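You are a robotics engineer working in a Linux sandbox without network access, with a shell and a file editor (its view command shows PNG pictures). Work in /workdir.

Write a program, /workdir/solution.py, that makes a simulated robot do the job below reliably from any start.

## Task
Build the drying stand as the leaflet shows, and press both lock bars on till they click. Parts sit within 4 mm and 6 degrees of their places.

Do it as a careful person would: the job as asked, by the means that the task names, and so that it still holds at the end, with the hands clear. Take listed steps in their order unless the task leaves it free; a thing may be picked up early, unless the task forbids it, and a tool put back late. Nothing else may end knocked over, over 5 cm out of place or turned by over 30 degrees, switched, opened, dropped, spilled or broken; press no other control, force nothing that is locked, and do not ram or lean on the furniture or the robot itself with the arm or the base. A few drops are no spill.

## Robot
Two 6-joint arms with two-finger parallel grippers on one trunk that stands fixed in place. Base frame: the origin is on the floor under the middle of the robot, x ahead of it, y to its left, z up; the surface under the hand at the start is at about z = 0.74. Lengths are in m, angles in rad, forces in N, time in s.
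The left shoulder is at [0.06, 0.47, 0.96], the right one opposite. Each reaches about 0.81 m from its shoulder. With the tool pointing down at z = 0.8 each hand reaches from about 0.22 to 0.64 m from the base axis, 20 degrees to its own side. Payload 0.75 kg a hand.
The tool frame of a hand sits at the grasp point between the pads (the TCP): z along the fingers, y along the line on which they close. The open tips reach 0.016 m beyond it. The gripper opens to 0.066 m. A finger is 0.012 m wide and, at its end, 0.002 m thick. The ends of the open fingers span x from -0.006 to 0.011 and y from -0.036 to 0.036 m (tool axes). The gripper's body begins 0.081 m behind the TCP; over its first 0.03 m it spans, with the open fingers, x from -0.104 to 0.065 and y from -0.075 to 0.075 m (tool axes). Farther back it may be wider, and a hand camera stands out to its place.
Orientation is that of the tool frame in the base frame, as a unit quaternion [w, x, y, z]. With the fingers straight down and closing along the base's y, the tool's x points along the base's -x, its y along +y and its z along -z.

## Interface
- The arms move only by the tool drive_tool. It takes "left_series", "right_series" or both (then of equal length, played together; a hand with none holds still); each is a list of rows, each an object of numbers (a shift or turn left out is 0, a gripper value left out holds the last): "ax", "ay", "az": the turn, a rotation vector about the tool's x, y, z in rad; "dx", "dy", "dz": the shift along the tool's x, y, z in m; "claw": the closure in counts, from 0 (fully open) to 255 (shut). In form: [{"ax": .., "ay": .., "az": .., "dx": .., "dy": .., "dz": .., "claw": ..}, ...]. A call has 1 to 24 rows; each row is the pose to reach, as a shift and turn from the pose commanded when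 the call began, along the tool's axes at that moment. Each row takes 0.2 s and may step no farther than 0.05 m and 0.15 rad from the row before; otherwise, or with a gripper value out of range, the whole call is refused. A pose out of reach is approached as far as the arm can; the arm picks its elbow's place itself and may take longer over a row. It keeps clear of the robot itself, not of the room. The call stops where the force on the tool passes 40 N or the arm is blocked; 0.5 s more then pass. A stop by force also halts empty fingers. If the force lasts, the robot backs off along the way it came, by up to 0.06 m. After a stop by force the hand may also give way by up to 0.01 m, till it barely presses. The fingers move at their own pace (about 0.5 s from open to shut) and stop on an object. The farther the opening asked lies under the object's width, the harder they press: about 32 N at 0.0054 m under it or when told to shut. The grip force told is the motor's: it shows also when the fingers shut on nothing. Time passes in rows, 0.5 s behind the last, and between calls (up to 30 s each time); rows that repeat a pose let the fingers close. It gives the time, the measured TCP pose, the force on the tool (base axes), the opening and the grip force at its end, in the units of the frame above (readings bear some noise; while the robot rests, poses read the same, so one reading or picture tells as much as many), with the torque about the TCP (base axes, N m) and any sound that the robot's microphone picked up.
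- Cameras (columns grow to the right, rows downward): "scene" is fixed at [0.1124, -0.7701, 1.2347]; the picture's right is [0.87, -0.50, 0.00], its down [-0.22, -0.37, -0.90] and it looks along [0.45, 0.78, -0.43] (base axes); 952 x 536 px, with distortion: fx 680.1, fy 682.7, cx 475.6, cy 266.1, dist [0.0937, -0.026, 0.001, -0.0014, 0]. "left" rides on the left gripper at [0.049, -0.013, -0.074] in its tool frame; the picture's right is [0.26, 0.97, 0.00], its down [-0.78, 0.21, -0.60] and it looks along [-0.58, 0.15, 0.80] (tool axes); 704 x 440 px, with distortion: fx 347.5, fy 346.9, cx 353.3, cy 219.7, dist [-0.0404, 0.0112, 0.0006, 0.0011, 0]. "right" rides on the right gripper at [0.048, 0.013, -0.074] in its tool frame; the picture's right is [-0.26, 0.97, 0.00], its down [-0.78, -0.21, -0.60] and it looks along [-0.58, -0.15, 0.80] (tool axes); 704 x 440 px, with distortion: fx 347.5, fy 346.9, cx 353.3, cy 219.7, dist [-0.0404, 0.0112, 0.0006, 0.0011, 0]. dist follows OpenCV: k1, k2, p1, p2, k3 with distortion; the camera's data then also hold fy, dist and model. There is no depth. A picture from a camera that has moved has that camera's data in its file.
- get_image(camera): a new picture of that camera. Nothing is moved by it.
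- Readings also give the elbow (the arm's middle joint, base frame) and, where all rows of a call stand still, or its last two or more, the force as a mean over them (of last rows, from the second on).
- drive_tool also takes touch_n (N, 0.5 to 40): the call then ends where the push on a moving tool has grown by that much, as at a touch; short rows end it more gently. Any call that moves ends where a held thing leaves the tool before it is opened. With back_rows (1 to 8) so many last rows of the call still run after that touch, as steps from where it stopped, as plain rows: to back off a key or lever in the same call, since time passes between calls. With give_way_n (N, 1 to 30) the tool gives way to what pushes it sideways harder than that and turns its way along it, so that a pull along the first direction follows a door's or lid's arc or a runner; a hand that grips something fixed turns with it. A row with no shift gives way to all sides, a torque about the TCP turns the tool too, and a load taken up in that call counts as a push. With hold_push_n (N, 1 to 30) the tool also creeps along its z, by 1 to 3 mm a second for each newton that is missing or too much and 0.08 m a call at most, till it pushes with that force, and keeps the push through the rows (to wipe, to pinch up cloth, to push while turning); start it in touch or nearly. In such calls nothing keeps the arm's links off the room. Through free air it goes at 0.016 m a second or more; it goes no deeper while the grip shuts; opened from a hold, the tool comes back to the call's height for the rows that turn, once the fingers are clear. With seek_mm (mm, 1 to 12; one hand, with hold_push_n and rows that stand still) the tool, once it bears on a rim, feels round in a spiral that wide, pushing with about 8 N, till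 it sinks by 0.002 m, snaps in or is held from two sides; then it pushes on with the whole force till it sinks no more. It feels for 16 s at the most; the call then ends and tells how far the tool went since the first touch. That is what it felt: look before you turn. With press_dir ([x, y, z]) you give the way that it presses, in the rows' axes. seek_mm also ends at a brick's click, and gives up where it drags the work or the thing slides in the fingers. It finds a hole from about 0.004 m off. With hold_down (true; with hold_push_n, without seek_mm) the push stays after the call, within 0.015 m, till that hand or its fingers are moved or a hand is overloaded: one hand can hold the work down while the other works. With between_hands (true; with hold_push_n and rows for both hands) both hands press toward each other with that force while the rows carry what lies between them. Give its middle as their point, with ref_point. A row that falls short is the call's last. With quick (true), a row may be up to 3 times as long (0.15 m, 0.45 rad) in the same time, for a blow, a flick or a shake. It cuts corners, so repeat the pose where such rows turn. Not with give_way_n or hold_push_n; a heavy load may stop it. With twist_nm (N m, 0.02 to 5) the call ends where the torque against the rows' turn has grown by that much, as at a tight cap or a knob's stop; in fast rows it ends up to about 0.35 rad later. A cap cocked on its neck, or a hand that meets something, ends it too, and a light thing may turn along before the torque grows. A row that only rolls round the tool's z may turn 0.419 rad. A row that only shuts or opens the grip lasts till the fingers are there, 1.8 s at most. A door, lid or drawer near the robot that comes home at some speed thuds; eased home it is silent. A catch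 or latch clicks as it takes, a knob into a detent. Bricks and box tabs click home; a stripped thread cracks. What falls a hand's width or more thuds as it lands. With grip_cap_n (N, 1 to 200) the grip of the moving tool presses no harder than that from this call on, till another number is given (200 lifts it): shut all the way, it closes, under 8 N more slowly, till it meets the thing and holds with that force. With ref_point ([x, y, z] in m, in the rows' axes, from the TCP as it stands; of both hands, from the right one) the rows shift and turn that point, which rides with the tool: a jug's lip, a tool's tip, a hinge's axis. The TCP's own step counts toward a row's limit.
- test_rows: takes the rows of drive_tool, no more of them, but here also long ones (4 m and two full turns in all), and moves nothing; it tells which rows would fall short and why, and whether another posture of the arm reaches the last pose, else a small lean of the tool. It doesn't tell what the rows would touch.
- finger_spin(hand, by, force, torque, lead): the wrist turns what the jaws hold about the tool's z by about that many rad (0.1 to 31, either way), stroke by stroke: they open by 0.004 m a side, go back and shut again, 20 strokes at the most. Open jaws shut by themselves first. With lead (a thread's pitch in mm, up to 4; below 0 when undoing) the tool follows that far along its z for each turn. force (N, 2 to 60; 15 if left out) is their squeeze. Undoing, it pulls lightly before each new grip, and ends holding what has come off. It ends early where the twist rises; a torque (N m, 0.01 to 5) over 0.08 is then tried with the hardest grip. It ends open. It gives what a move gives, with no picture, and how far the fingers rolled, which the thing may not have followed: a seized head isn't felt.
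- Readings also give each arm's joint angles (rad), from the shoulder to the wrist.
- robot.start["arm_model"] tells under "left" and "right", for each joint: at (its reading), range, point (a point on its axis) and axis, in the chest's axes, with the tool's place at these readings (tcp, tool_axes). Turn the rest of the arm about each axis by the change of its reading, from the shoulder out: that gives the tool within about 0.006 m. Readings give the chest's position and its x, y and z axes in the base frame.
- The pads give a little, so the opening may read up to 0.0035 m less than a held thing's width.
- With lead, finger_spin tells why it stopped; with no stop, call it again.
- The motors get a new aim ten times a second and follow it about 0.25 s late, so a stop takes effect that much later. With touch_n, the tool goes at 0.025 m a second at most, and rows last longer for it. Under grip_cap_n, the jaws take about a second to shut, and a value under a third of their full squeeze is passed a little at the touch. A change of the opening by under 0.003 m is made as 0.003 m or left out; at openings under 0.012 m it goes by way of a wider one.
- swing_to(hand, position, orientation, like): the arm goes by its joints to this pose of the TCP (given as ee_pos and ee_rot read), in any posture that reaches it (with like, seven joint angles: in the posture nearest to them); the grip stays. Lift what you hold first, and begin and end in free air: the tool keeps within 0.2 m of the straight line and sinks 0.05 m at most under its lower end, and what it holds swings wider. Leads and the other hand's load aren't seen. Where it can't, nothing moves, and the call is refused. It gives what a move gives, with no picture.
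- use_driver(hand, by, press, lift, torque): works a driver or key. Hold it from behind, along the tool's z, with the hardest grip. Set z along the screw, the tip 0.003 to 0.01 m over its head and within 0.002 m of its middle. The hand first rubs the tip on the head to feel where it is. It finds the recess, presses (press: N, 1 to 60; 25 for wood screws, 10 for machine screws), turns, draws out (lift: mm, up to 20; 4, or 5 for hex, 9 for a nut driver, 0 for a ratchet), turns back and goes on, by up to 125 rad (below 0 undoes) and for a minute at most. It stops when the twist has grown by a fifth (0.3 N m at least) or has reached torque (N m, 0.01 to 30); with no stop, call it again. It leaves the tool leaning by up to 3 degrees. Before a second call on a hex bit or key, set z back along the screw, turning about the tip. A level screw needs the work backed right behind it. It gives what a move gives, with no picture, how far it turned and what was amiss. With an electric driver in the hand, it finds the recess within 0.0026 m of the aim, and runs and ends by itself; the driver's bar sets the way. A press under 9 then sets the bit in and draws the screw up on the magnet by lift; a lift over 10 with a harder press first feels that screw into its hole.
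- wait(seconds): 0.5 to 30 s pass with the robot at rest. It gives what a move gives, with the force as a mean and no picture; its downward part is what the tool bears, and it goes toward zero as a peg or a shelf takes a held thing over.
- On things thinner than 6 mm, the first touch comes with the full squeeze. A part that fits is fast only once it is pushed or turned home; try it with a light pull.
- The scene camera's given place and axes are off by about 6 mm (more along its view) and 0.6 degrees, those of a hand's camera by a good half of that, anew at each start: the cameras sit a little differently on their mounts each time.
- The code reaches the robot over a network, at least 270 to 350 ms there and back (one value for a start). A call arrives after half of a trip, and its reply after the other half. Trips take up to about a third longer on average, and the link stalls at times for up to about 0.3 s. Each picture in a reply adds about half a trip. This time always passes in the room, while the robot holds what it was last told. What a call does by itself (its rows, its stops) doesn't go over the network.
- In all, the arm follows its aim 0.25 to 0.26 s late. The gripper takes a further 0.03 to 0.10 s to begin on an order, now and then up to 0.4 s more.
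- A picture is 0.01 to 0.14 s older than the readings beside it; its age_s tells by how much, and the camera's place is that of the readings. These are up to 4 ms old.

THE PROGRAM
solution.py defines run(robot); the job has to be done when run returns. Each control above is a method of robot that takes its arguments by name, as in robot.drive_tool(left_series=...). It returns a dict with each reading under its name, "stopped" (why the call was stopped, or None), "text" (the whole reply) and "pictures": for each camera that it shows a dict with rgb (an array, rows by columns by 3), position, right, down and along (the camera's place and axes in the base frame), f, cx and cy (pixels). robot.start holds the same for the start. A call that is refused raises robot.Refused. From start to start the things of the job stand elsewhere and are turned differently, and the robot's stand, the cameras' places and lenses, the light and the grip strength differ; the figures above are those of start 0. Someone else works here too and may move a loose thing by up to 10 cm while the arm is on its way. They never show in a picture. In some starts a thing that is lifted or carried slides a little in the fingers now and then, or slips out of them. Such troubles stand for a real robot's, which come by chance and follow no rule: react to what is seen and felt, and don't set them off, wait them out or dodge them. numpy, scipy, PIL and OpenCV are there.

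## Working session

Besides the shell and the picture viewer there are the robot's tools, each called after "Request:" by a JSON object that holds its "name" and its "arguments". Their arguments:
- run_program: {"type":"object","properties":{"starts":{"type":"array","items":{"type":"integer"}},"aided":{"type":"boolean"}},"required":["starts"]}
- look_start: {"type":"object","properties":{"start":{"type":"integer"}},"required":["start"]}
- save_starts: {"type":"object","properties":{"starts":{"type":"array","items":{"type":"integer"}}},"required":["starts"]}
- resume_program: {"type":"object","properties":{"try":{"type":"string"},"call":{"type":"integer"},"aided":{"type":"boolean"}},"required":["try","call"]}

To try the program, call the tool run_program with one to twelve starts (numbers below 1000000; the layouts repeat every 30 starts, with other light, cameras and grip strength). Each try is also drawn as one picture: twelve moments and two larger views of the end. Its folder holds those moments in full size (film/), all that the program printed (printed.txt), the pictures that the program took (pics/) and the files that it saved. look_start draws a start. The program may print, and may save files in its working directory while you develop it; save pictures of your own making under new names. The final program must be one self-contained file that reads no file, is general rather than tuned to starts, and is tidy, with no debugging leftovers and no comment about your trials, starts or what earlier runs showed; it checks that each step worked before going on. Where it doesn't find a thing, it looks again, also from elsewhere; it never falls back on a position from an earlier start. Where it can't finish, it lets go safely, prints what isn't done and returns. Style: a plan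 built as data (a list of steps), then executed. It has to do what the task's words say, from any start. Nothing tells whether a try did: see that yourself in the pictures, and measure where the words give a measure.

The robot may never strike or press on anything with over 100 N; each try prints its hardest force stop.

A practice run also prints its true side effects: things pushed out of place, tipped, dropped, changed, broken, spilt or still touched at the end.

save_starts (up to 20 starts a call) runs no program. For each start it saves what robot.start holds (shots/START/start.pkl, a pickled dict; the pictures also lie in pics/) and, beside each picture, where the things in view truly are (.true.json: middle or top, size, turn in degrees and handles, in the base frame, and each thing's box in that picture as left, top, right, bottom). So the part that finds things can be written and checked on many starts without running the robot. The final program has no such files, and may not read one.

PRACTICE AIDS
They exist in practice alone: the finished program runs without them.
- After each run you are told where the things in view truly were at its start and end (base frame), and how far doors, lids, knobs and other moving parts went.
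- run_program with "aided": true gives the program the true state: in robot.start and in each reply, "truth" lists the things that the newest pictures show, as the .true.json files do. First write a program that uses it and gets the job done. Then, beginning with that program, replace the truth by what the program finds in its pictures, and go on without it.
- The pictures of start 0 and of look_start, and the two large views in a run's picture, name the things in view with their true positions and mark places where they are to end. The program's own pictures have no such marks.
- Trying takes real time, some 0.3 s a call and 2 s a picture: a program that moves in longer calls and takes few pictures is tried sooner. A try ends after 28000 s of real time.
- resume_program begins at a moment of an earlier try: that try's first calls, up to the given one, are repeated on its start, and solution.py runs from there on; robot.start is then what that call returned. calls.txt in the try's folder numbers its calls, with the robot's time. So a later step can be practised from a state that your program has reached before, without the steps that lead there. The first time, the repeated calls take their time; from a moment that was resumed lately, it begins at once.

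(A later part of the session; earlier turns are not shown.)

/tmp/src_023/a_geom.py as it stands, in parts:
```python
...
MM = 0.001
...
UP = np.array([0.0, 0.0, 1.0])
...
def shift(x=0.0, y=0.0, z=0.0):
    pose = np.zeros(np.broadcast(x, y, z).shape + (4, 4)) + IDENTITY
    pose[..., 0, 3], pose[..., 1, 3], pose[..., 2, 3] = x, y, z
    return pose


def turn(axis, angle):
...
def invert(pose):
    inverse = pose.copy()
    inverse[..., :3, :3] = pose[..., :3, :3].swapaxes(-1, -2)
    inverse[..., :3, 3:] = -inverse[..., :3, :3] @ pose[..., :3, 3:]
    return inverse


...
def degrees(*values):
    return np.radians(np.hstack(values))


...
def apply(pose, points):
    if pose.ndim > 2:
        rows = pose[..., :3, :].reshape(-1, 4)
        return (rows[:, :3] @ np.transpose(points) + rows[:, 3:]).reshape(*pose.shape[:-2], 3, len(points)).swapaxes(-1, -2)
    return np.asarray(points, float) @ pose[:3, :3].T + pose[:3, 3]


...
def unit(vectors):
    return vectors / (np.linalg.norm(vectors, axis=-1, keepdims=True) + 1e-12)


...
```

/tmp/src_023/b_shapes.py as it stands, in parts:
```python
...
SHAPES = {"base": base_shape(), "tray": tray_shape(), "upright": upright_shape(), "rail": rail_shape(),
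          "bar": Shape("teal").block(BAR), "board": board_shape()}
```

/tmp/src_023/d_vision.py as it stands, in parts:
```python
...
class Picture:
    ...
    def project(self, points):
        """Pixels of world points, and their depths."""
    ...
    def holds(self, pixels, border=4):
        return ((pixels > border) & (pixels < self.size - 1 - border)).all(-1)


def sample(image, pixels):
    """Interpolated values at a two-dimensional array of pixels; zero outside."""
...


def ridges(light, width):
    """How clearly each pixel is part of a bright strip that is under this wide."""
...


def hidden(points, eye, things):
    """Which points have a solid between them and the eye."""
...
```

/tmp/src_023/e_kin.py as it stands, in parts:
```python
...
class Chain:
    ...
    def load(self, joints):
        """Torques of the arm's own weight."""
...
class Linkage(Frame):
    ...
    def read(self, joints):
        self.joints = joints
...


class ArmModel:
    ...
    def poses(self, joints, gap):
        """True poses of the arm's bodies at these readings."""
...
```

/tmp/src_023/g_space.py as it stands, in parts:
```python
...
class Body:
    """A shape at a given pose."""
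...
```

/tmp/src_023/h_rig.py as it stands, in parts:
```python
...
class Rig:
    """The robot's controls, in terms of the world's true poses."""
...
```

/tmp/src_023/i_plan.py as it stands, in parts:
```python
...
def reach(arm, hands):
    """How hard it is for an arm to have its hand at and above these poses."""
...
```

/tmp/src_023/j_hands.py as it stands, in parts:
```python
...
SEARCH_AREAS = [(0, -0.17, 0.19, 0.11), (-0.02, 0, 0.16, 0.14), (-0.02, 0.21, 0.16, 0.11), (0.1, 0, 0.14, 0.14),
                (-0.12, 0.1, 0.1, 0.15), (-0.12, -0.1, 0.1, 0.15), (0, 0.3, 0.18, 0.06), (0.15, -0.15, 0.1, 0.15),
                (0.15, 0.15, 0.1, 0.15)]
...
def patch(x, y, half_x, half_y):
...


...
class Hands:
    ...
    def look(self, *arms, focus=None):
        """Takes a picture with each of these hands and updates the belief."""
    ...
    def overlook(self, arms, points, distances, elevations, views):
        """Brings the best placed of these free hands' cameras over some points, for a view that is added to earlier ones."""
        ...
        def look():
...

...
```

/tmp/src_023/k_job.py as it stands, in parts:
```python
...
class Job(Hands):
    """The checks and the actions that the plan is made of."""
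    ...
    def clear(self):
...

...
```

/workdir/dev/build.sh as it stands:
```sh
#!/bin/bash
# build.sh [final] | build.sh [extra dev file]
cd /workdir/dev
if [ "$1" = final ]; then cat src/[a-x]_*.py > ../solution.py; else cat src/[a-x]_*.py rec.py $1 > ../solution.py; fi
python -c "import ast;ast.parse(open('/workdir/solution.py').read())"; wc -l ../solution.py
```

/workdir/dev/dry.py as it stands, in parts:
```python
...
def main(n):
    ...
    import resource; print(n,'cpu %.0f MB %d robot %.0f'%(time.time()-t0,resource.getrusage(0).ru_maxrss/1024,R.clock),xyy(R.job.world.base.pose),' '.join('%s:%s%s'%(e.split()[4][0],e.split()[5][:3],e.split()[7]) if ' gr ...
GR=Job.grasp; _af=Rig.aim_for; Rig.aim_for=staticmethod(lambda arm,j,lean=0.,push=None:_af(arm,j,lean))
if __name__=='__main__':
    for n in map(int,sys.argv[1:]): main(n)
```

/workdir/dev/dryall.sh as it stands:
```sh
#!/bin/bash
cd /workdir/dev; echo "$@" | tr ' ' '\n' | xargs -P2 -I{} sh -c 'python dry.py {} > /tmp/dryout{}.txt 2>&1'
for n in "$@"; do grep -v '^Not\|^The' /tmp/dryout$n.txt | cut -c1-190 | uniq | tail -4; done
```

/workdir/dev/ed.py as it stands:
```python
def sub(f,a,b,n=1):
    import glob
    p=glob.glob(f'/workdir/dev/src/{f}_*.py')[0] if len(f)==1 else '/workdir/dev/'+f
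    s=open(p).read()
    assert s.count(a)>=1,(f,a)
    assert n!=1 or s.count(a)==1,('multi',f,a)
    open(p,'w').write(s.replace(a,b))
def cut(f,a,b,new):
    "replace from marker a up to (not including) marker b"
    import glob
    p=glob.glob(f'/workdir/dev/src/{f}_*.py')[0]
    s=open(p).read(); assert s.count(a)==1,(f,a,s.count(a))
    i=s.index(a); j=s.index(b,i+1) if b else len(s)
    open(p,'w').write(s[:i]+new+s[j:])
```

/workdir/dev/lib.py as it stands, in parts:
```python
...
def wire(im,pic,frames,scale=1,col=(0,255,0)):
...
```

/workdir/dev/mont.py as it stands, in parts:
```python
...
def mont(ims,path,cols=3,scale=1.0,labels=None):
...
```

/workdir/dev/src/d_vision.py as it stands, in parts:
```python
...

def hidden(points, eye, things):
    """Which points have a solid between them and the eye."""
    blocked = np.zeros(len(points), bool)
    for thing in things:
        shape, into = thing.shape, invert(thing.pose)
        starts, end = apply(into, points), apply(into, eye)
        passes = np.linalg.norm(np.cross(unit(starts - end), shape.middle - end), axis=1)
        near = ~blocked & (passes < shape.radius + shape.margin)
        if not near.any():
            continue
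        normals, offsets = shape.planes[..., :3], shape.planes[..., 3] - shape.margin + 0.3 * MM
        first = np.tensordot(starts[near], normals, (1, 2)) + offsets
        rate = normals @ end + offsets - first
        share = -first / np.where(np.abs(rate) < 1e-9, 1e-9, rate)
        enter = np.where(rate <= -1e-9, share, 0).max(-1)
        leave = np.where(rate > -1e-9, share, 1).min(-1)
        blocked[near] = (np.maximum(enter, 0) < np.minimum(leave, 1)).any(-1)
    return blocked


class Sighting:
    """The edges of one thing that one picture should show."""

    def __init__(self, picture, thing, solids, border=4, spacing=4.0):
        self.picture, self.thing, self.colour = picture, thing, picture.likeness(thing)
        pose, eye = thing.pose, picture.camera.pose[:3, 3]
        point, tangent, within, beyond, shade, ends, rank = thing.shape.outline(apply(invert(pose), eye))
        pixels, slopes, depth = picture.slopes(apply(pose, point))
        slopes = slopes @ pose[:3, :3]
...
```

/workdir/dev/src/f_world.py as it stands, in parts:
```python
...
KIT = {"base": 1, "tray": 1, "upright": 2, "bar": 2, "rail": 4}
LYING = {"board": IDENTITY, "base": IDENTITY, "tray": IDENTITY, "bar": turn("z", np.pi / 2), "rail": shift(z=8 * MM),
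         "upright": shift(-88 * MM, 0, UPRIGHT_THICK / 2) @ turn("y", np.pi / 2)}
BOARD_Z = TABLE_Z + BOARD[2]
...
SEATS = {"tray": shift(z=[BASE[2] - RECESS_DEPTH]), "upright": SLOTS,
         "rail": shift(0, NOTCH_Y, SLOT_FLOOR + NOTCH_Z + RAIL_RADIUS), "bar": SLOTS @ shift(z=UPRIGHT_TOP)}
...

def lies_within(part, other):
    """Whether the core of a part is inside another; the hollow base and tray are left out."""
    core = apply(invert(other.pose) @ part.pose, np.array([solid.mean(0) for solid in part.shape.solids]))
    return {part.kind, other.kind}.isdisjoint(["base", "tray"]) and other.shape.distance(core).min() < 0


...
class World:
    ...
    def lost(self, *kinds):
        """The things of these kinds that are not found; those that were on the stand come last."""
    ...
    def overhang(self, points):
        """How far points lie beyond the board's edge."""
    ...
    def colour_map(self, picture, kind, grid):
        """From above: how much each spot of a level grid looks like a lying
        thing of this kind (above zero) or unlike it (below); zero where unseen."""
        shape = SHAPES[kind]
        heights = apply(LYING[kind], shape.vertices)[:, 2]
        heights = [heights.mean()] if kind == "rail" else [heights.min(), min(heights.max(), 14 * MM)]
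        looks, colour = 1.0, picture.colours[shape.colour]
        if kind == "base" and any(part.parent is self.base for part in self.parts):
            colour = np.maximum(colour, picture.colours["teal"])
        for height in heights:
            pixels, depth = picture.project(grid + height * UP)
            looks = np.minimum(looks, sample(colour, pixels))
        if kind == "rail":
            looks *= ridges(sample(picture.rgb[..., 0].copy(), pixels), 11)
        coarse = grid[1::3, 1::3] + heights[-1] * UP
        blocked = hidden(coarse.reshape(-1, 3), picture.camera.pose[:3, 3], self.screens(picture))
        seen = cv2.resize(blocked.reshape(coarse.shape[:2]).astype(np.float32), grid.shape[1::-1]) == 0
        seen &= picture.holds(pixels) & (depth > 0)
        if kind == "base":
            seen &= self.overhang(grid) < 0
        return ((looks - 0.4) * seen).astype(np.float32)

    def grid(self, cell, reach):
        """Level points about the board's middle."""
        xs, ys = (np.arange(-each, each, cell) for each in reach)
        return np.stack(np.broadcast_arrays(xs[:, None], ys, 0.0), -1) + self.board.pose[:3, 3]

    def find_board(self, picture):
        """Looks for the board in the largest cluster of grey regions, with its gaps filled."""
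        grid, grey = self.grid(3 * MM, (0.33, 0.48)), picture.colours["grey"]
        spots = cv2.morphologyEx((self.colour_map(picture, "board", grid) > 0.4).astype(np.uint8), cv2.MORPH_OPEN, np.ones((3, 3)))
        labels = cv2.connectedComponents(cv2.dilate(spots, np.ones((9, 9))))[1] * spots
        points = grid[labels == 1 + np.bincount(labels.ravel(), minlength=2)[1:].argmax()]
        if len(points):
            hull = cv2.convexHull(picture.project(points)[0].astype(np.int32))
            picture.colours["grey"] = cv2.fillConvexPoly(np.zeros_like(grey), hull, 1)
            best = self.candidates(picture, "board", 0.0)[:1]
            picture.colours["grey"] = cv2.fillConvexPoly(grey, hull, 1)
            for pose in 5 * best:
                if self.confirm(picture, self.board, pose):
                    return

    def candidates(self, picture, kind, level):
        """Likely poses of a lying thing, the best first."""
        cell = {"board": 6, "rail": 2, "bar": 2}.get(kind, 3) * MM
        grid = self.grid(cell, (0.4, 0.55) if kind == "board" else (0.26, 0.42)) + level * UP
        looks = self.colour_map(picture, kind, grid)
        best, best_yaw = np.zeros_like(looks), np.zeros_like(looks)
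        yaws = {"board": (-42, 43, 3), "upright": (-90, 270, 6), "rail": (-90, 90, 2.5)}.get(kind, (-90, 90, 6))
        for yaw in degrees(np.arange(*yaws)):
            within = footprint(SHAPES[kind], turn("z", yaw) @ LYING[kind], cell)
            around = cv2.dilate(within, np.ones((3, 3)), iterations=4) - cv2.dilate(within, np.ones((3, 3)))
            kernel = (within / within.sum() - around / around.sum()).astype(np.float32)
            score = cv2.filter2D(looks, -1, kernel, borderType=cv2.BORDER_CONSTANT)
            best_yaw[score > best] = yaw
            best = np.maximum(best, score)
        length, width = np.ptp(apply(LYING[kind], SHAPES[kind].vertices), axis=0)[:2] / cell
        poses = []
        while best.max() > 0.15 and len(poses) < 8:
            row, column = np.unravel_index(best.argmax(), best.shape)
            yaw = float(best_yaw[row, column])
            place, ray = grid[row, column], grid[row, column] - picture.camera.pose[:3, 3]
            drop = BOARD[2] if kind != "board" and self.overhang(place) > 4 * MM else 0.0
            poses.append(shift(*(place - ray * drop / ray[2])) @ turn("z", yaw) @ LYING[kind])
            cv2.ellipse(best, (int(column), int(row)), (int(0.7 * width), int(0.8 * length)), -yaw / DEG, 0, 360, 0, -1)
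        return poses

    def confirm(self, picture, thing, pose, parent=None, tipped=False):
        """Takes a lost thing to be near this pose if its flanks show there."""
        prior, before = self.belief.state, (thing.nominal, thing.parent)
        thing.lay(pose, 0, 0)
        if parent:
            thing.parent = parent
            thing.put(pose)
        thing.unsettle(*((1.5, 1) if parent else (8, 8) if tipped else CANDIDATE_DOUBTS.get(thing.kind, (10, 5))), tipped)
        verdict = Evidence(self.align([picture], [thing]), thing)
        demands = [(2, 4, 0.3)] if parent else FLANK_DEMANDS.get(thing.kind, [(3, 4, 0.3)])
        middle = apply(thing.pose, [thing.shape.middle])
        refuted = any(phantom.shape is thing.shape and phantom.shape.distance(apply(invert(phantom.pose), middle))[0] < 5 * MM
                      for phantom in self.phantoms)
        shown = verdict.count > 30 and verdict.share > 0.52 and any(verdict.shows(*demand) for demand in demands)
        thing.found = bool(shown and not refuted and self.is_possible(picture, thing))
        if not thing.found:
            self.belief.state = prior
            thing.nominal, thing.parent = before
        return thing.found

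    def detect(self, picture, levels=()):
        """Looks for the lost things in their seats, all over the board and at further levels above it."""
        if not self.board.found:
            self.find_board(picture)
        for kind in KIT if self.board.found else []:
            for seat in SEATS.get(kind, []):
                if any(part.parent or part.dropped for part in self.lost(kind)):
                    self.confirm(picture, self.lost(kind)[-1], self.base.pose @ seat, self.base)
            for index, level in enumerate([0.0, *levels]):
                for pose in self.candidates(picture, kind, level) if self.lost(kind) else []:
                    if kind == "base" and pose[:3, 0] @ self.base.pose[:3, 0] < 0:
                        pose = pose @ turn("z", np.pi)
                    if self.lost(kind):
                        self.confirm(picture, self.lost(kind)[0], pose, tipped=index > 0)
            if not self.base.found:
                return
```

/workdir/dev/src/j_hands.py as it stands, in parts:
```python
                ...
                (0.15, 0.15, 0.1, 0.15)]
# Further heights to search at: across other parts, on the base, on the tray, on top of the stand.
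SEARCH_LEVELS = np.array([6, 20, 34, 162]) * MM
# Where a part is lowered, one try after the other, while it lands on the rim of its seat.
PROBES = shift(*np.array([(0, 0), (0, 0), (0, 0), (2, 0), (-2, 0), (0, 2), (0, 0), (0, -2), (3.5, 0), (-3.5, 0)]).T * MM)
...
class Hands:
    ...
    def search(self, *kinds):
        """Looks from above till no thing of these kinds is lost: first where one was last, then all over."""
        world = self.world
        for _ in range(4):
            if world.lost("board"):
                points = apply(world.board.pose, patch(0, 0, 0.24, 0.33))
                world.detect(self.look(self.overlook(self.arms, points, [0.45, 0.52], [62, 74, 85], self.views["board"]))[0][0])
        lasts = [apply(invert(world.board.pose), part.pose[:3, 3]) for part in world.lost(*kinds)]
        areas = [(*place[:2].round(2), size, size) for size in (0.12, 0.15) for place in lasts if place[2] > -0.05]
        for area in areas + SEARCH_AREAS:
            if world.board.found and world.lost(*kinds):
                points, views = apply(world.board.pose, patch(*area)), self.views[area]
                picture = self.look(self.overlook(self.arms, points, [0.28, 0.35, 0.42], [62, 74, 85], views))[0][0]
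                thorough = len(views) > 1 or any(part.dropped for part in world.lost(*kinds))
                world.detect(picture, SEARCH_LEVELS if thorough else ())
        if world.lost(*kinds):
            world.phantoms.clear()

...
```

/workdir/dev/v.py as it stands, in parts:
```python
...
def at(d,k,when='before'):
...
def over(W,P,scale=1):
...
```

```bash
cd /workdir/dev && python - <<'EOF'
s=open('dry.py').read()
s=s.replace("GR=Job.grasp;","""_fo=Rig.follow
def _f(self,arm,path,*a,**k):
    p=next((p for p in self.world.parts if p.holder is arm),None)
    if p and p.kind!='base' and len(path)>8 and np.abs(path[0]-path[-1]).max()>0.3:
        P=arm.poses(np.array(path),arm.gap)[2]@p.local; m=apply(P,p.shape.middle[None])[:,0]
        tilt=np.degrees(np.arcsin(np.abs(P[:,2,0])) if p.kind=='rail' else np.arccos(np.clip(P[:,2,2],-1,1)))
        CAR.append('%s n%d z%.0f o%.0f t%.0f'%(p.kind[:3],len(path),(m[:,2].max()-BOARD_Z)*1e3,self.world.overhang(m).max()*1e3,tilt.max()))
    return _fo(self,arm,path,*a,**k)
CAR=[]; Rig.follow=_f
GR=Job.grasp;""")
s=s.replace("for n in map(int,sys.argv[1:]): main(n)","for n in map(int,sys.argv[1:]): main(n); open(f'/tmp/car{n}.txt','w').write('; '.join(CAR)+'\\n')")
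open('dry.py','w').write(s)
EOF
time ./dryall.sh 2 7 24 0 5 29 >/dev/null; for n in 2 7 24 0 5 29; do cat /tmp/car$n.txt; done; sed -n 1,94p src/e_*
```

```text
upr n26 z165 o-72 t90; upr n22 z230 o-70 t90; upr n37 z161 o-92 t91; rai n28 z309 o-21 t19; rai n54 z255 o-119 t63; rai n56 z255 o-89 t60; rai n24 z293 o-55 t17; bar n14 z258 o-67 t1; bar n14 z259 o-77 t1
tra n33 z117 o-90 t9; upr n30 z168 o-85 t90; upr n27 z183 o-72 t91; rai n52 z245 o-87 t38; rai n54 z296 o-95 t33; rai n55 z296 o-76 t40; rai n55 z296 o-5 t47; bar n13 z219 o-75 t1; bar n13 z258 o-90 t0
upr n49 z161 o-12 t90; upr n24 z258 o-70 t91; upr n37 z161 o-92 t91; rai n28 z289 o-21 t14; rai n27 z309 o-55 t14; rai n23 z245 o-73 t8; rai n50 z199 o-136 t35; bar n14 z258 o-67 t1; bar n12 z258 o-90 t0
upr n27 z243 o-72 t90; upr n9 z96 o-72 t90; upr n28 z183 o-75 t90; rai n22 z245 o-113 t9; rai n51 z283 o-87 t54; rai n48 z283 o-55 t55; rai n53 z234 o-31 t62; bar n13 z210 o-67 t2; bar n12 z208 o-77 t0
tra n56 z258 o-70 t53; upr n23 z215 o-72 t90; upr n15 z66 o-74 t95; upr n29 z275 o-21 t90; rai n13 z216 o-118 t2; rai n13 z228 o-102 t1; rai n13 z237 o-76 t1; rai n12 z243 o-29 t1; bar n24 z252 o-95 t12; bar n45 z97 o-25 t12; bar n14 z258 o-21 t1
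tra n19 z118 o-81 t10; upr n23 z183 o-71 t90; upr n15 z68 o-74 t90; upr n29 z243 o-72 t90; rai n40 z289 o-21 t32; rai n12 z237 o-89 t0; rai n37 z243 o-47 t32; rai n9 z200 o-115 t0; bar n24 z247 o-104 t11; bar n22 z252 o-71 t21
# --------------------------------------------------------------------------
# The arms' geometry and reading errors
# --------------------------------------------------------------------------

UPPER_ARM, FOREARM, WRIST_TO_TCP = 0.30585, 0.3, 0.1997
ELBOW_CRANK = 0.19595
JOINT_LOW = np.array([-3.05, -1.81, 0.035, -3.05, -1.83, -2.96])
JOINT_HIGH = np.array([3.05, 1.22, 3.1, 3.05, 2.19, 2.96])
WIDEST_GAP = 66 * MM
TIP = shift(2.5 * MM, 0, 16 * MM)
DOWN = turn("y", np.pi)
WORK_MIDDLE = shift(0.4, 0, 0.9)


def camera_pose(position, right, along):
    pose = shift(*position)
    forward = unit(np.array(along, float))
    down = unit(np.cross(forward, right))
    pose[:3, :3] = np.c_[np.cross(down, forward), down, forward]
    return pose


def stretch(span):
    """The strain of having the wrist this far from the shoulder."""
    return np.interp(span, [0.52, 0.565, 0.592, 0.6], [0, 0.5, 3, 9], right=np.inf)


class Chain:
    """Kinematics of one arm, elbow up and wrist bent forward; side is 1 on the right."""

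    def __init__(self, side):
        self.side = side
        self.shoulder = np.array([0.06, -0.47 * side, 0.96])

    def links(self, joints):
        """Poses of the upper arm, the forearm, the wrist and the tool."""
        waist, shoulder, elbow, roll, bend, spin = np.moveaxis(joints, -1, 0)
        upper = shift(*self.shoulder) @ turn("z", self.side * waist) @ turn("y", shoulder + ELBOW_CRANK)
        fore = upper @ shift(z=UPPER_ARM) @ turn("y", elbow - ELBOW_CRANK)
        wrist = fore @ shift(z=FOREARM) @ turn("z", self.side * roll) @ turn("y", bend)
        return upper, fore, wrist, wrist @ shift(z=WRIST_TO_TCP) @ turn("z", self.side * spin)

    def tool(self, joints):
        return self.links(joints)[3]

    def axes(self, joints):
        upper, fore, wrist, tool = (link[:3] for link in self.links(joints))
        points = np.array([upper[:, 3]] * 2 + [fore[:, 3]] + [wrist[:, 3]] * 3 + [tool[:, 3]])
        return points, np.array([self.side * UP, upper[:, 1], upper[:, 1],
                                 self.side * fore[:, 2], wrist[:, 1], self.side * tool[:, 2]])

    def jacobian(self, joints):
        """Motion of the TCP along the world's axes for each joint."""
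        points, axes = self.axes(joints)
        return np.r_[np.cross(axes, points[6] - points[:6]).T, axes.T]

    def load(self, joints):
        """Torques of the arm's own weight."""
        points, axes = self.axes(joints)
        torques = np.zeros(6)
        for mass, link, share in [(1.6, 2, 0.65), (1.5, 3, 0.65), (1.4, 6, 0.4)]:
            centre = points[link - 1] + share * (points[link] - points[link - 1])
            torques[:link] += dot(np.cross(centre - points[:link], -9.81 * mass * UP), axes[:link])
        return torques

    def solve(self, poses):
        """Joint angles for tool poses, and their strain: infinite where out of reach."""
        x, y, z = np.moveaxis(poses[..., :3, 3] - WRIST_TO_TCP * poses[..., :3, 2] - self.shoulder, -1, 0)
        span, slope = np.sqrt(x * x + y * y + z * z), np.arctan2(np.hypot(x, y), z)
        inner, outer = (np.arccos(np.clip((near ** 2 + span ** 2 - far ** 2) / (2 * near * span), -1, 1))
                        for near, far in [(UPPER_ARM, FOREARM), (FOREARM, UPPER_ARM)])
        rest = turn("y", -slope - outer) @ turn("z", -np.arctan2(y, x)) @ poses
        bend = np.arccos(np.clip(rest[..., 2, 2], -1, 1))
        joints = np.stack([self.side * np.arctan2(y, x), slope - inner - ELBOW_CRANK, inner + outer + ELBOW_CRANK,
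                           self.side * np.arctan2(rest[..., 1, 2], rest[..., 0, 2]), bend,
                           self.side * np.arctan2(rest[..., 2, 1], -rest[..., 2, 0])], -1)
        room = np.minimum(joints - JOINT_LOW, JOINT_HIGH - joints).min(-1)
        strain = stretch(span) + np.interp(bend, [0.15, 0.35, 0.7], [3, 0.5, 0]) + np.interp(room, [0.05, 0.3], [3, 0])
        return joints, np.where((bend > 0.15) & (room > 0.05), strain, np.inf)


class Linkage(Frame):
    """The tool's frame in the arm's root; its unknowns are the joints' reading errors."""

    def __init__(self, belief, chain, root):
        super().__init__(belief, invert(root.nominal), np.eye(6) * 0.03 ** 2, root)
        self.chain = chain
        self.joints = np.zeros(6)
        self.cached = None, None

    @property
    def errors(self):
        return self.belief.mean[self.block]

real	2m24.542s
user	4m5.670s
sys	0m12.968s
```

```bash
cd /workdir/dev && python - <<'EOF'
from ed import *
sub('f','''def lies_within(part, other):''','''class Ballot:
    """One picture's votes on where a thing is, laid out on a level grid as seen from an eye."""

    def __init__(self, eye, grid, votes):
        self.eye, self.corner, self.cell = eye, grid[0, 0], grid[1, 0, 0] - grid[0, 0, 0]
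        self.votes = cv2.GaussianBlur(votes.astype(np.float32), (0, 0), 0.8)

    def count(self, points):
        rays = points - self.eye
        spots = self.eye + rays * (self.corner[2] - self.eye[2]) / np.minimum(rays[..., 2:], -MM)
        return sample(self.votes, (spots - self.corner)[..., 1::-1] / self.cell)


def elect(ballots, kind, room, rng):
    """The pose, at any slant, at which a part gets the most votes; room is an array of points where it may be."""
    shape, centred = SHAPES[kind], LYING[kind].copy()
    centred[:3, 3] -= apply(centred, shape.middle)
    points = apply(centred, rng.choice(shape.probes, 50))
    points -= np.clip(points, -3 * MM, 3 * MM)
    slants = degrees(180, 70, 0 if kind in ("rail", "bar") else 50)

    def poses(tries):
        return shift(*tries.T[:3]) @ turn("z", tries[:, 3]) @ turn("y", tries[:, 4]) @ turn("x", tries[:, 5])

    seeds = room.reshape(-1, 3)[np.argsort(-sum(ballot.count(room) for ballot in ballots).ravel())[:300]]
    tries = np.c_[np.zeros((20000, 3)), rng.uniform(-slants, slants, (20000, 3))]
    tries[:, :3] = rng.choice(seeds, 20000) - np.einsum("nij,nj->ni", poses(tries)[:, :3, :3], rng.choice(points, 20000))
    for stride in np.geomspace(15 * MM, 1 * MM, 14):
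        placed = apply(poses(tries), points)
        best = tries[np.argsort(-sum(ballot.count(placed).mean(1) for ballot in ballots))[:150]]
        strides = stride * np.r_[0.5, 0.5, 0.5, (slants > 0) / shape.radius]
        tries = np.r_[best, np.repeat(best, 20, 0) + rng.normal(0, strides, (3000, 6))]
    return poses(tries[:1])[0] @ centred


def lies_within(part, other):''')
cut('f','''        coarse = grid[1::3, 1::3] + heights[-1] * UP''','''        if kind == "base":
            seen''','''        seen = picture.holds(pixels) & (depth > 0) & ~shaded(grid + heights[-1] * UP, picture, self.screens(picture))
''')
sub('f','''class Ballot:''','''def shaded(grid, picture, things):
    """Which spots of a grid lie behind some things in a picture, or nearly."""
    coarse = grid[1::3, 1::3]
    blocked = hidden(coarse.reshape(-1, 3), picture.camera.pose[:3, 3], things)
    return cv2.resize(blocked.reshape(coarse.shape[:2]).astype(np.float32), grid.shape[1::-1]) > 0


class Ballot:''')
sub('f','''    def grid(self, cell, reach):''','''    def ballot(self, picture, kind):
        """Votes for a lost part where its colour shows and nothing known explains that, and against it on bare ground."""
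        grid, colour, screens = self.grid(2 * MM, (0.4, 0.55)), SHAPES[kind].colour, self.screens(picture)
        pixels, depth = picture.project(grid)
        votes = sample(picture.colours["shaded white" if kind == "upright" else colour], pixels)
        if kind == "rail":
            votes *= np.where(self.overhang(grid) < -3 * MM, 1, 0.3 + 0.4 * ridges(sample(picture.rgb[..., 0].copy(), pixels), 15))
        votes = np.maximum(votes - 0.4, -0.4 * ~shaded(grid, picture, screens))
        explained = shaded(grid, picture, [self.surroundings, *(each for each in screens if each.shape.colour == colour)])
        return Ballot(picture.camera.pose[:3, 3], grid, votes * (picture.holds(pixels) & (depth > 0) & ~explained))

    def grid(self, cell, reach):''')
cut('f','    def detect(self, picture, levels=()):',None,'''    def detect(self, picture):
        """Looks for the lost things in their seats, and flat on the board or beside it."""
        if not self.board.found:
            self.find_board(picture)
        for kind in KIT if self.board.found else []:
            for seat in SEATS.get(kind, []):
                if any(part.parent or part.dropped for part in self.lost(kind)):
                    self.confirm(picture, self.lost(kind)[-1], self.base.pose @ seat, self.base)
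            for pose in self.candidates(picture, kind) if self.lost(kind) else []:
                if kind == "base" and pose[:3, 0] @ self.base.pose[:3, 0] < 0:
                    pose = pose @ turn("z", np.pi)
                if self.lost(kind):
                    self.confirm(picture, self.lost(kind)[0], pose)
            if not self.base.found:
                return

    def triangulate(self, picture, kind, ballots):
        """Looks for a lost part that lies on others or leans against them, by this picture and the ballots of earlier ones."""
        ballots.append(self.ballot(picture, kind))
        for _ in range(3 if len(ballots) >= 3 else 0):
            room = apply(self.board.pose, self.rng.uniform((-0.23, -0.34, 0), (0.23, 0.34, 0.2), (600, 600, 3)))
            if self.confirm(picture, self.lost(kind)[0], elect(ballots[-6:], kind, room, self.rng), tipped=True):
                ballots.clear()
                return


''')
sub('f','def candidates(self, picture, kind, level):','def candidates(self, picture, kind):')
sub('f',' else (0.26, 0.42)) + level * UP',' else (0.26, 0.42))')
sub('f','self.candidates(picture, "board", 0.0)','self.candidates(picture, "board")')
sub('f','(8, 8) if tipped','(4, 4) if tipped')
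cut('j','''        areas = [(*place''','''        if world.lost(*kinds):
            world.phantoms''','''        areas = 3 * [(*place[:2].round(2), 0.14, 0.14) for place in lasts if place[2] > -0.05]
        ballots = {kind: [] for kind in kinds if kind in SEATS}
        for area in areas + SEARCH_AREAS:
            if world.board.found and world.lost(*kinds):
                points = apply(world.board.pose, patch(*area))
                picture = self.look(self.overlook(self.arms, points, [0.28, 0.35, 0.42], [62, 74, 85], self.views[area]))[0][0]
                world.detect(picture)
                for kind in ballots:
                    if world.base.found and world.lost(kind):
                        world.triangulate(picture, kind, ballots[kind])
''')
cut('j','# Further heights','# Where a part is lowered','')
EOF
./build.sh
cat > tri.py <<'EOF'
"tri.py RUN_S kind looks..."
from v import *
d=load(sys.argv[1].replace('_','_start')); kind=sys.argv[2]; B=[]; ims=[]
for L in map(int,sys.argv[3:]):
    W,P,_=at(d,L,'after'); t=time.time()
    if not W.lost(kind): print(L,'not lost'); continue
    part=W.lost(kind)[0]; _c=W.confirm; c=[]
    def cf(pic,th,pose,*a,**k): c.append(Body(th.shape,pose)); return _c(pic,th,pose,*a,**k)
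    W.confirm=cf
    W.triangulate(P[0],kind,B)
    f=lambda T:(apply(T,part.shape.middle).round(3),np.degrees(np.arcsin((T@invert(LYING[kind]))[2,:2])).round())
    print(L,part.found,[f(b.pose) for b in c],f(part.pose) if part.found else '','base',W.base.pose[:3,3].round(3),'%.1fs'%(time.time()-t))
    if c: ims.append(wire(over(W,P)[0],P[0],c))
if ims: mont(ims[:6],'m0.png',3 if len(ims)>4 else 2,0.85 if len(ims)>4 else 1)
EOF
python tri.py 023_171 rail 59 60 62 64 65 66 67 70 71 74 75 76 77 78 79 80 81 82
```

```text
2594 ../solution.py
59 False []  base [ 0.484 -0.029  0.747] 0.2s
60 False []  base [ 0.484 -0.028  0.747] 0.2s
62 False [(array([0.462, 0.1  , 0.87 ]), array([60.,  0.])), (array([0.463, 0.098, 0.869]), array([-60.,   0.])), (array([0.472, 0.103, 0.852]), array([-60.,   0.]))]  base [ 0.484 -0.028  0.747] 2.7s
64 False [(array([0.474, 0.105, 0.85 ]), array([61.,  0.])), (array([0.473, 0.104, 0.851]), array([-60.,   0.])), (array([0.475, 0.104, 0.848]), array([61.,  0.]))]  base [ 0.484 -0.027  0.747] 2.7s
65 False [(array([0.478, 0.107, 0.842]), array([60.,  0.])), (array([0.473, 0.105, 0.852]), array([-60.,   0.])), (array([0.484, 0.11 , 0.831]), array([-61.,   0.]))]  base [ 0.484 -0.027  0.747] 2.9s
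66 False [(array([0.477, 0.107, 0.843]), array([60.,  0.])), (array([0.482, 0.107, 0.835]), array([-61.,   0.])), (array([0.486, 0.108, 0.828]), array([-61.,   0.]))]  base [ 0.484 -0.027  0.747] 3.3s
67 False [(array([ 0.209, -0.116,  0.737]), array([-16.,   0.])), (array([ 0.212, -0.086,  0.751]), array([8., 0.])), (array([ 0.209, -0.126,  0.745]), array([-2.,  0.]))]  base [ 0.484 -0.027  0.747] 3.0s
70 False [(array([ 0.211, -0.137,  0.745]), array([-14.,   0.])), (array([0.465, 0.095, 0.853]), array([-66.,   0.])), (array([ 0.212, -0.138,  0.746]), array([15.,  0.]))]  base [ 0.483 -0.028  0.747] 3.2s
71 False [(array([ 0.216, -0.045,  0.756]), array([1., 0.])), (array([ 0.217, -0.044,  0.761]), array([-1.,  0.])), (array([ 0.215, -0.041,  0.757]), array([-5.,  0.]))]  base [ 0.483 -0.028  0.747] 3.2s
74 False [(array([ 0.212, -0.138,  0.749]), array([-15.,   0.])), (array([ 0.214, -0.139,  0.748]), array([-16.,   0.])), (array([ 0.214, -0.14 ,  0.748]), array([-15.,   0.]))]  base [ 0.483 -0.029  0.747] 3.0s
75 False [(array([0.459, 0.092, 0.867]), array([-34.,   0.])), (array([0.472, 0.116, 0.85 ]), array([-32.,   0.])), (array([0.471, 0.116, 0.85 ]), array([-32.,   0.]))]  base [ 0.483 -0.029  0.747] 2.9s
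76 False [(array([ 0.214, -0.201,  0.741]), array([-1.,  0.])), (array([ 0.214, -0.186,  0.746]), array([-1.,  0.])), (array([ 0.214, -0.119,  0.747]), array([-0.,  0.]))]  base [ 0.483 -0.029  0.747] 2.8s
77 False [(array([ 0.217, -0.21 ,  0.754]), array([11.,  0.])), (array([ 0.217, -0.189,  0.755]), array([4., 0.])), (array([ 0.217, -0.189,  0.753]), array([6., 0.]))]  base [ 0.483 -0.029  0.747] 3.3s
78 False [(array([0.473, 0.093, 0.873]), array([50.,  0.])), (array([ 0.212, -0.173,  0.74 ]), array([8., 0.])), (array([0.494, 0.093, 0.845]), array([-52.,   0.]))]  base [ 0.483 -0.029  0.747] 3.0s
79 False [(array([ 0.213, -0.173,  0.738]), array([-10.,   0.])), (array([ 0.21 , -0.121,  0.736]), array([2., 0.])), (array([ 0.215, -0.118,  0.748]), array([-3.,  0.]))]  base [ 0.483 -0.029  0.747] 3.5s
80 False [(array([ 0.214, -0.117,  0.746]), array([2., 0.])), (array([ 0.218, -0.115,  0.752]), array([1., 0.])), (array([ 0.217, -0.116,  0.752]), array([3., 0.]))]  base [ 0.483 -0.029  0.747] 3.9s
81 False [(array([ 0.209, -0.115,  0.741]), array([7., 0.])), (array([ 0.217, -0.118,  0.753]), array([-4.,  0.])), (array([ 0.211, -0.117,  0.744]), array([-10.,   0.]))]  base [ 0.483 -0.029  0.747] 3.7s
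82 False [(array([ 0.206, -0.087,  0.73 ]), array([3., 0.])), (array([ 0.204, -0.086,  0.727]), array([-4.,  0.])), (array([ 0.204, -0.085,  0.725]), array([0., 0.]))]  base [ 0.483 -0.029  0.747] 4.0s
```

```bash
cd /workdir/dev && python - <<'EOF'
s=open('tri.py').read()
s=s.replace("    if c: ims.append(wire(over(W,P)[0],P[0],c))","    if os.environ.get('V'): ims.append(np.clip(np.dstack([B[-1].votes]*3)*200+100,0,255).astype(np.uint8)) if B else 0\n    elif c: ims.append(wire(over(W,P)[0],P[0],c))")
open('tri.py','w').write(s)
EOF
V=1 python tri.py 023_171 rail 59 60 62 66 67 70 >/dev/null
```

```text
(no output)
```

View /workdir/dev/m0.png

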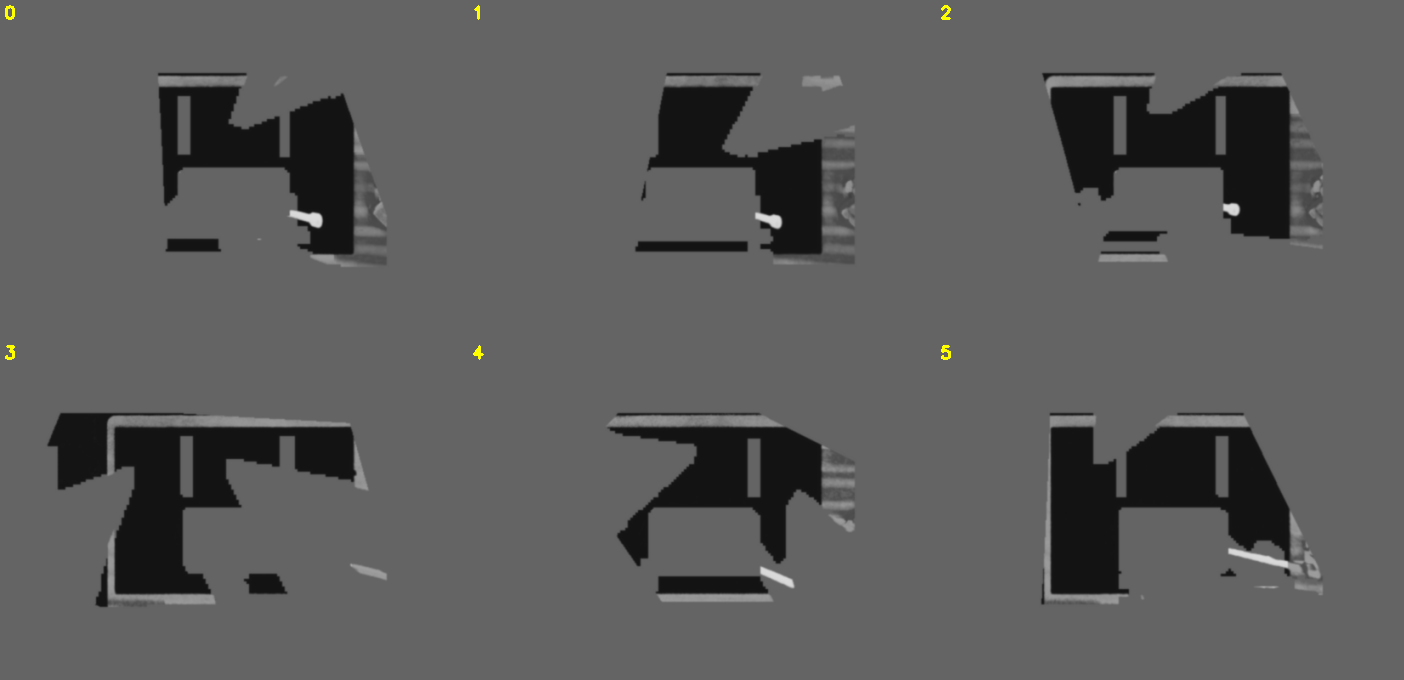

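```bash
cd /workdir/dev && python - <<'EOF'
from ed import *
cut('d','def hidden(points, eye, things):','class Sighting','''def cover(points, eye, thing):
    """At what share of the way from each point to the eye a thing is last met; zero where it is not."""
    shape, into, shares = thing.shape, invert(thing.pose), np.zeros(len(points))
    starts, end = apply(into, points), apply(into, eye)
    near = np.linalg.norm(np.cross(unit(starts - end), shape.middle - end), axis=1) < shape.radius + shape.margin
    if near.any():
        normals, offsets = shape.planes[..., :3], shape.planes[..., 3] - shape.margin + 0.3 * MM
        first = np.tensordot(starts[near], normals, (1, 2)) + offsets
        rate = normals @ end + offsets - first
        share = -first / np.where(np.abs(rate) < 1e-9, 1e-9, rate)
        enter = np.where(rate <= -1e-9, share, 0).max(-1)
        leave = np.where(rate > -1e-9, share, 1).min(-1)
        shares[near] = np.where(np.maximum(enter, 0) < np.minimum(leave, 1), leave, 0).max(-1)
    return shares


def hidden(points, eye, things):
    """Which points have a solid between them and the eye."""
    blocked = np.zeros(len(points), bool)
    for thing in things:
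        blocked[~blocked] = cover(points[~blocked], eye, thing) > 0
    return blocked


''')
cut('f','def shaded(grid','def elect(','''class Ballot:
    """One picture's votes on where a lost part is: for the rays that show its colour
    where nothing known explains that, and against all others as far as they reach."""

    def __init__(self, world, picture, kind):
        grid, colour = world.grid(2 * MM, (0.4, 0.55)), SHAPES[kind].colour
        self.eye, self.corner = picture.camera.pose[:3, 3], grid[0, 0]
        pixels, depth = picture.project(grid)
        shown, things = picture.holds(pixels) & (depth > 0), [world.surroundings, *world.screens(picture)]
        covers = np.ones((len(things), *shown.shape), np.float32)
        covers[:, shown] = [cover(grid[shown], self.eye, thing) for thing in things]
        self.covers = covers.max(0)
        alike = np.array([thing.shape.colour in (colour, None) for thing in things])[covers.argmax(0)]
        explained = np.where(self.covers > 0, alike, (colour == "wood") & (world.overhang(grid) > 0))
        votes = sample(picture.colours["shaded white" if kind == "upright" else colour], pixels) - 0.4
        self.votes = cv2.GaussianBlur(np.minimum(votes, 1 - cv2.dilate(explained.astype(np.float32), np.ones((5, 5)))), (0, 0), 0.8)

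    def count(self, points):
        shares = np.minimum((points[..., 2] - self.corner[2]) / (self.eye[2] - self.corner[2]), 0.99)
        cells = (self.eye - self.corner + (points - self.eye) / (1 - shares[..., None]))[..., 1::-1] / (2 * MM)
        return sample(self.votes, cells) * (shares > sample(self.covers, cells) - 0.005)


''')
sub('f','''        seen = picture.holds(pixels) & (depth > 0) & ~shaded(grid + heights[-1] * UP, picture, self.screens(picture))
''','''        coarse = grid[1::3, 1::3] + heights[-1] * UP
        blocked = hidden(coarse.reshape(-1, 3), picture.camera.pose[:3, 3], self.screens(picture))
        seen = cv2.resize(blocked.reshape(coarse.shape[:2]).astype(np.float32), grid.shape[1::-1]) == 0
        seen &= picture.holds(pixels) & (depth > 0)
''')
cut('f','    def ballot(self','    def grid(self','')
sub('f','self.ballot(picture, kind)','Ballot(self, picture, kind)')
EOF
./build.sh; python tri.py 023_171 rail 59 60 62 64 65 66 67 70 71 74 75 76 77 78 79 80 81 82 | cut -c1-200 | sed 's/array//g'
```

```text
2593 ../solution.py
59 False []  base [ 0.484 -0.029  0.747] 0.9s
60 False []  base [ 0.484 -0.028  0.747] 0.8s
62 False [(([0.464, 0.101, 0.867]), ([60.,  0.])), (([0.464, 0.098, 0.866]), ([-60.,   0.])), (([0.472, 0.103, 0.852]), ([-60.,   0.]))]  base [ 0.484 -0.028  0.747] 3.0s
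64 True [(([0.447, 0.003, 0.85 ]), ([38.,  0.]))] (([0.446, 0.005, 0.85 ]), ([37., -0.])) base [ 0.484 -0.028  0.747] 1.6s
65 False []  base [ 0.484 -0.027  0.747] 0.9s
66 False []  base [ 0.484 -0.027  0.747] 1.0s
67 False [(([0.447, 0.003, 0.848]), ([38.,  0.])), (([ 0.449, -0.01 ,  0.837]), ([39.,  0.])), (([0.445, 0.01 , 0.858]), ([40.,  0.]))]  base [ 0.484 -0.027  0.747] 3.3s
70 True [(([0.447, 0.002, 0.848]), ([38.,  0.]))] (([ 0.448, -0.   ,  0.845]), ([36.,  1.])) base [ 0.483 -0.027  0.747] 1.7s
71 False []  base [ 0.483 -0.028  0.747] 0.8s
74 False []  base [ 0.483 -0.029  0.747] 0.8s
75 False [(([0.446, 0.001, 0.849]), ([39.,  0.])), (([0.444, 0.004, 0.854]), ([-42.,   0.])), (([0.445, 0.001, 0.85 ]), ([-40.,   0.]))]  base [ 0.483 -0.029  0.747] 3.0s
76 False [(([0.445, 0.002, 0.85 ]), ([40.,  0.])), (([0.446, 0.002, 0.85 ]), ([39.,  0.])), (([0.445, 0.001, 0.849]), ([-39.,   0.]))]  base [ 0.483 -0.029  0.747] 4.5s
77 False [(([0.446, 0.001, 0.849]), ([39.,  0.])), (([0.446, 0.001, 0.85 ]), ([39.,  0.])), (([0.445, 0.003, 0.85 ]), ([40.,  0.]))]  base [ 0.483 -0.029  0.747] 4.6s
78 False [(([0.446, 0.001, 0.849]), ([39.,  0.])), (([0.445, 0.002, 0.85 ]), ([-40.,   0.])), (([0.445, 0.002, 0.851]), ([-40.,   0.]))]  base [ 0.483 -0.029  0.747] 6.5s
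79 True [(([0.445, 0.001, 0.849]), ([39.,  0.]))] (([ 0.446, -0.002,  0.845]), ([36.,  0.])) base [ 0.483 -0.029  0.747] 3.4s
80 False []  base [ 0.483 -0.029  0.747] 1.7s
81 False []  base [ 0.483 -0.029  0.747] 1.3s
82 False [(([0.423, 0.087, 0.932]), ([49.,  0.])), (([0.419, 0.088, 0.937]), ([-50.,   0.])), (([0.418, 0.088, 0.936]), ([50.,  0.]))]  base [ 0.483 -0.029  0.747] 3.1s
```

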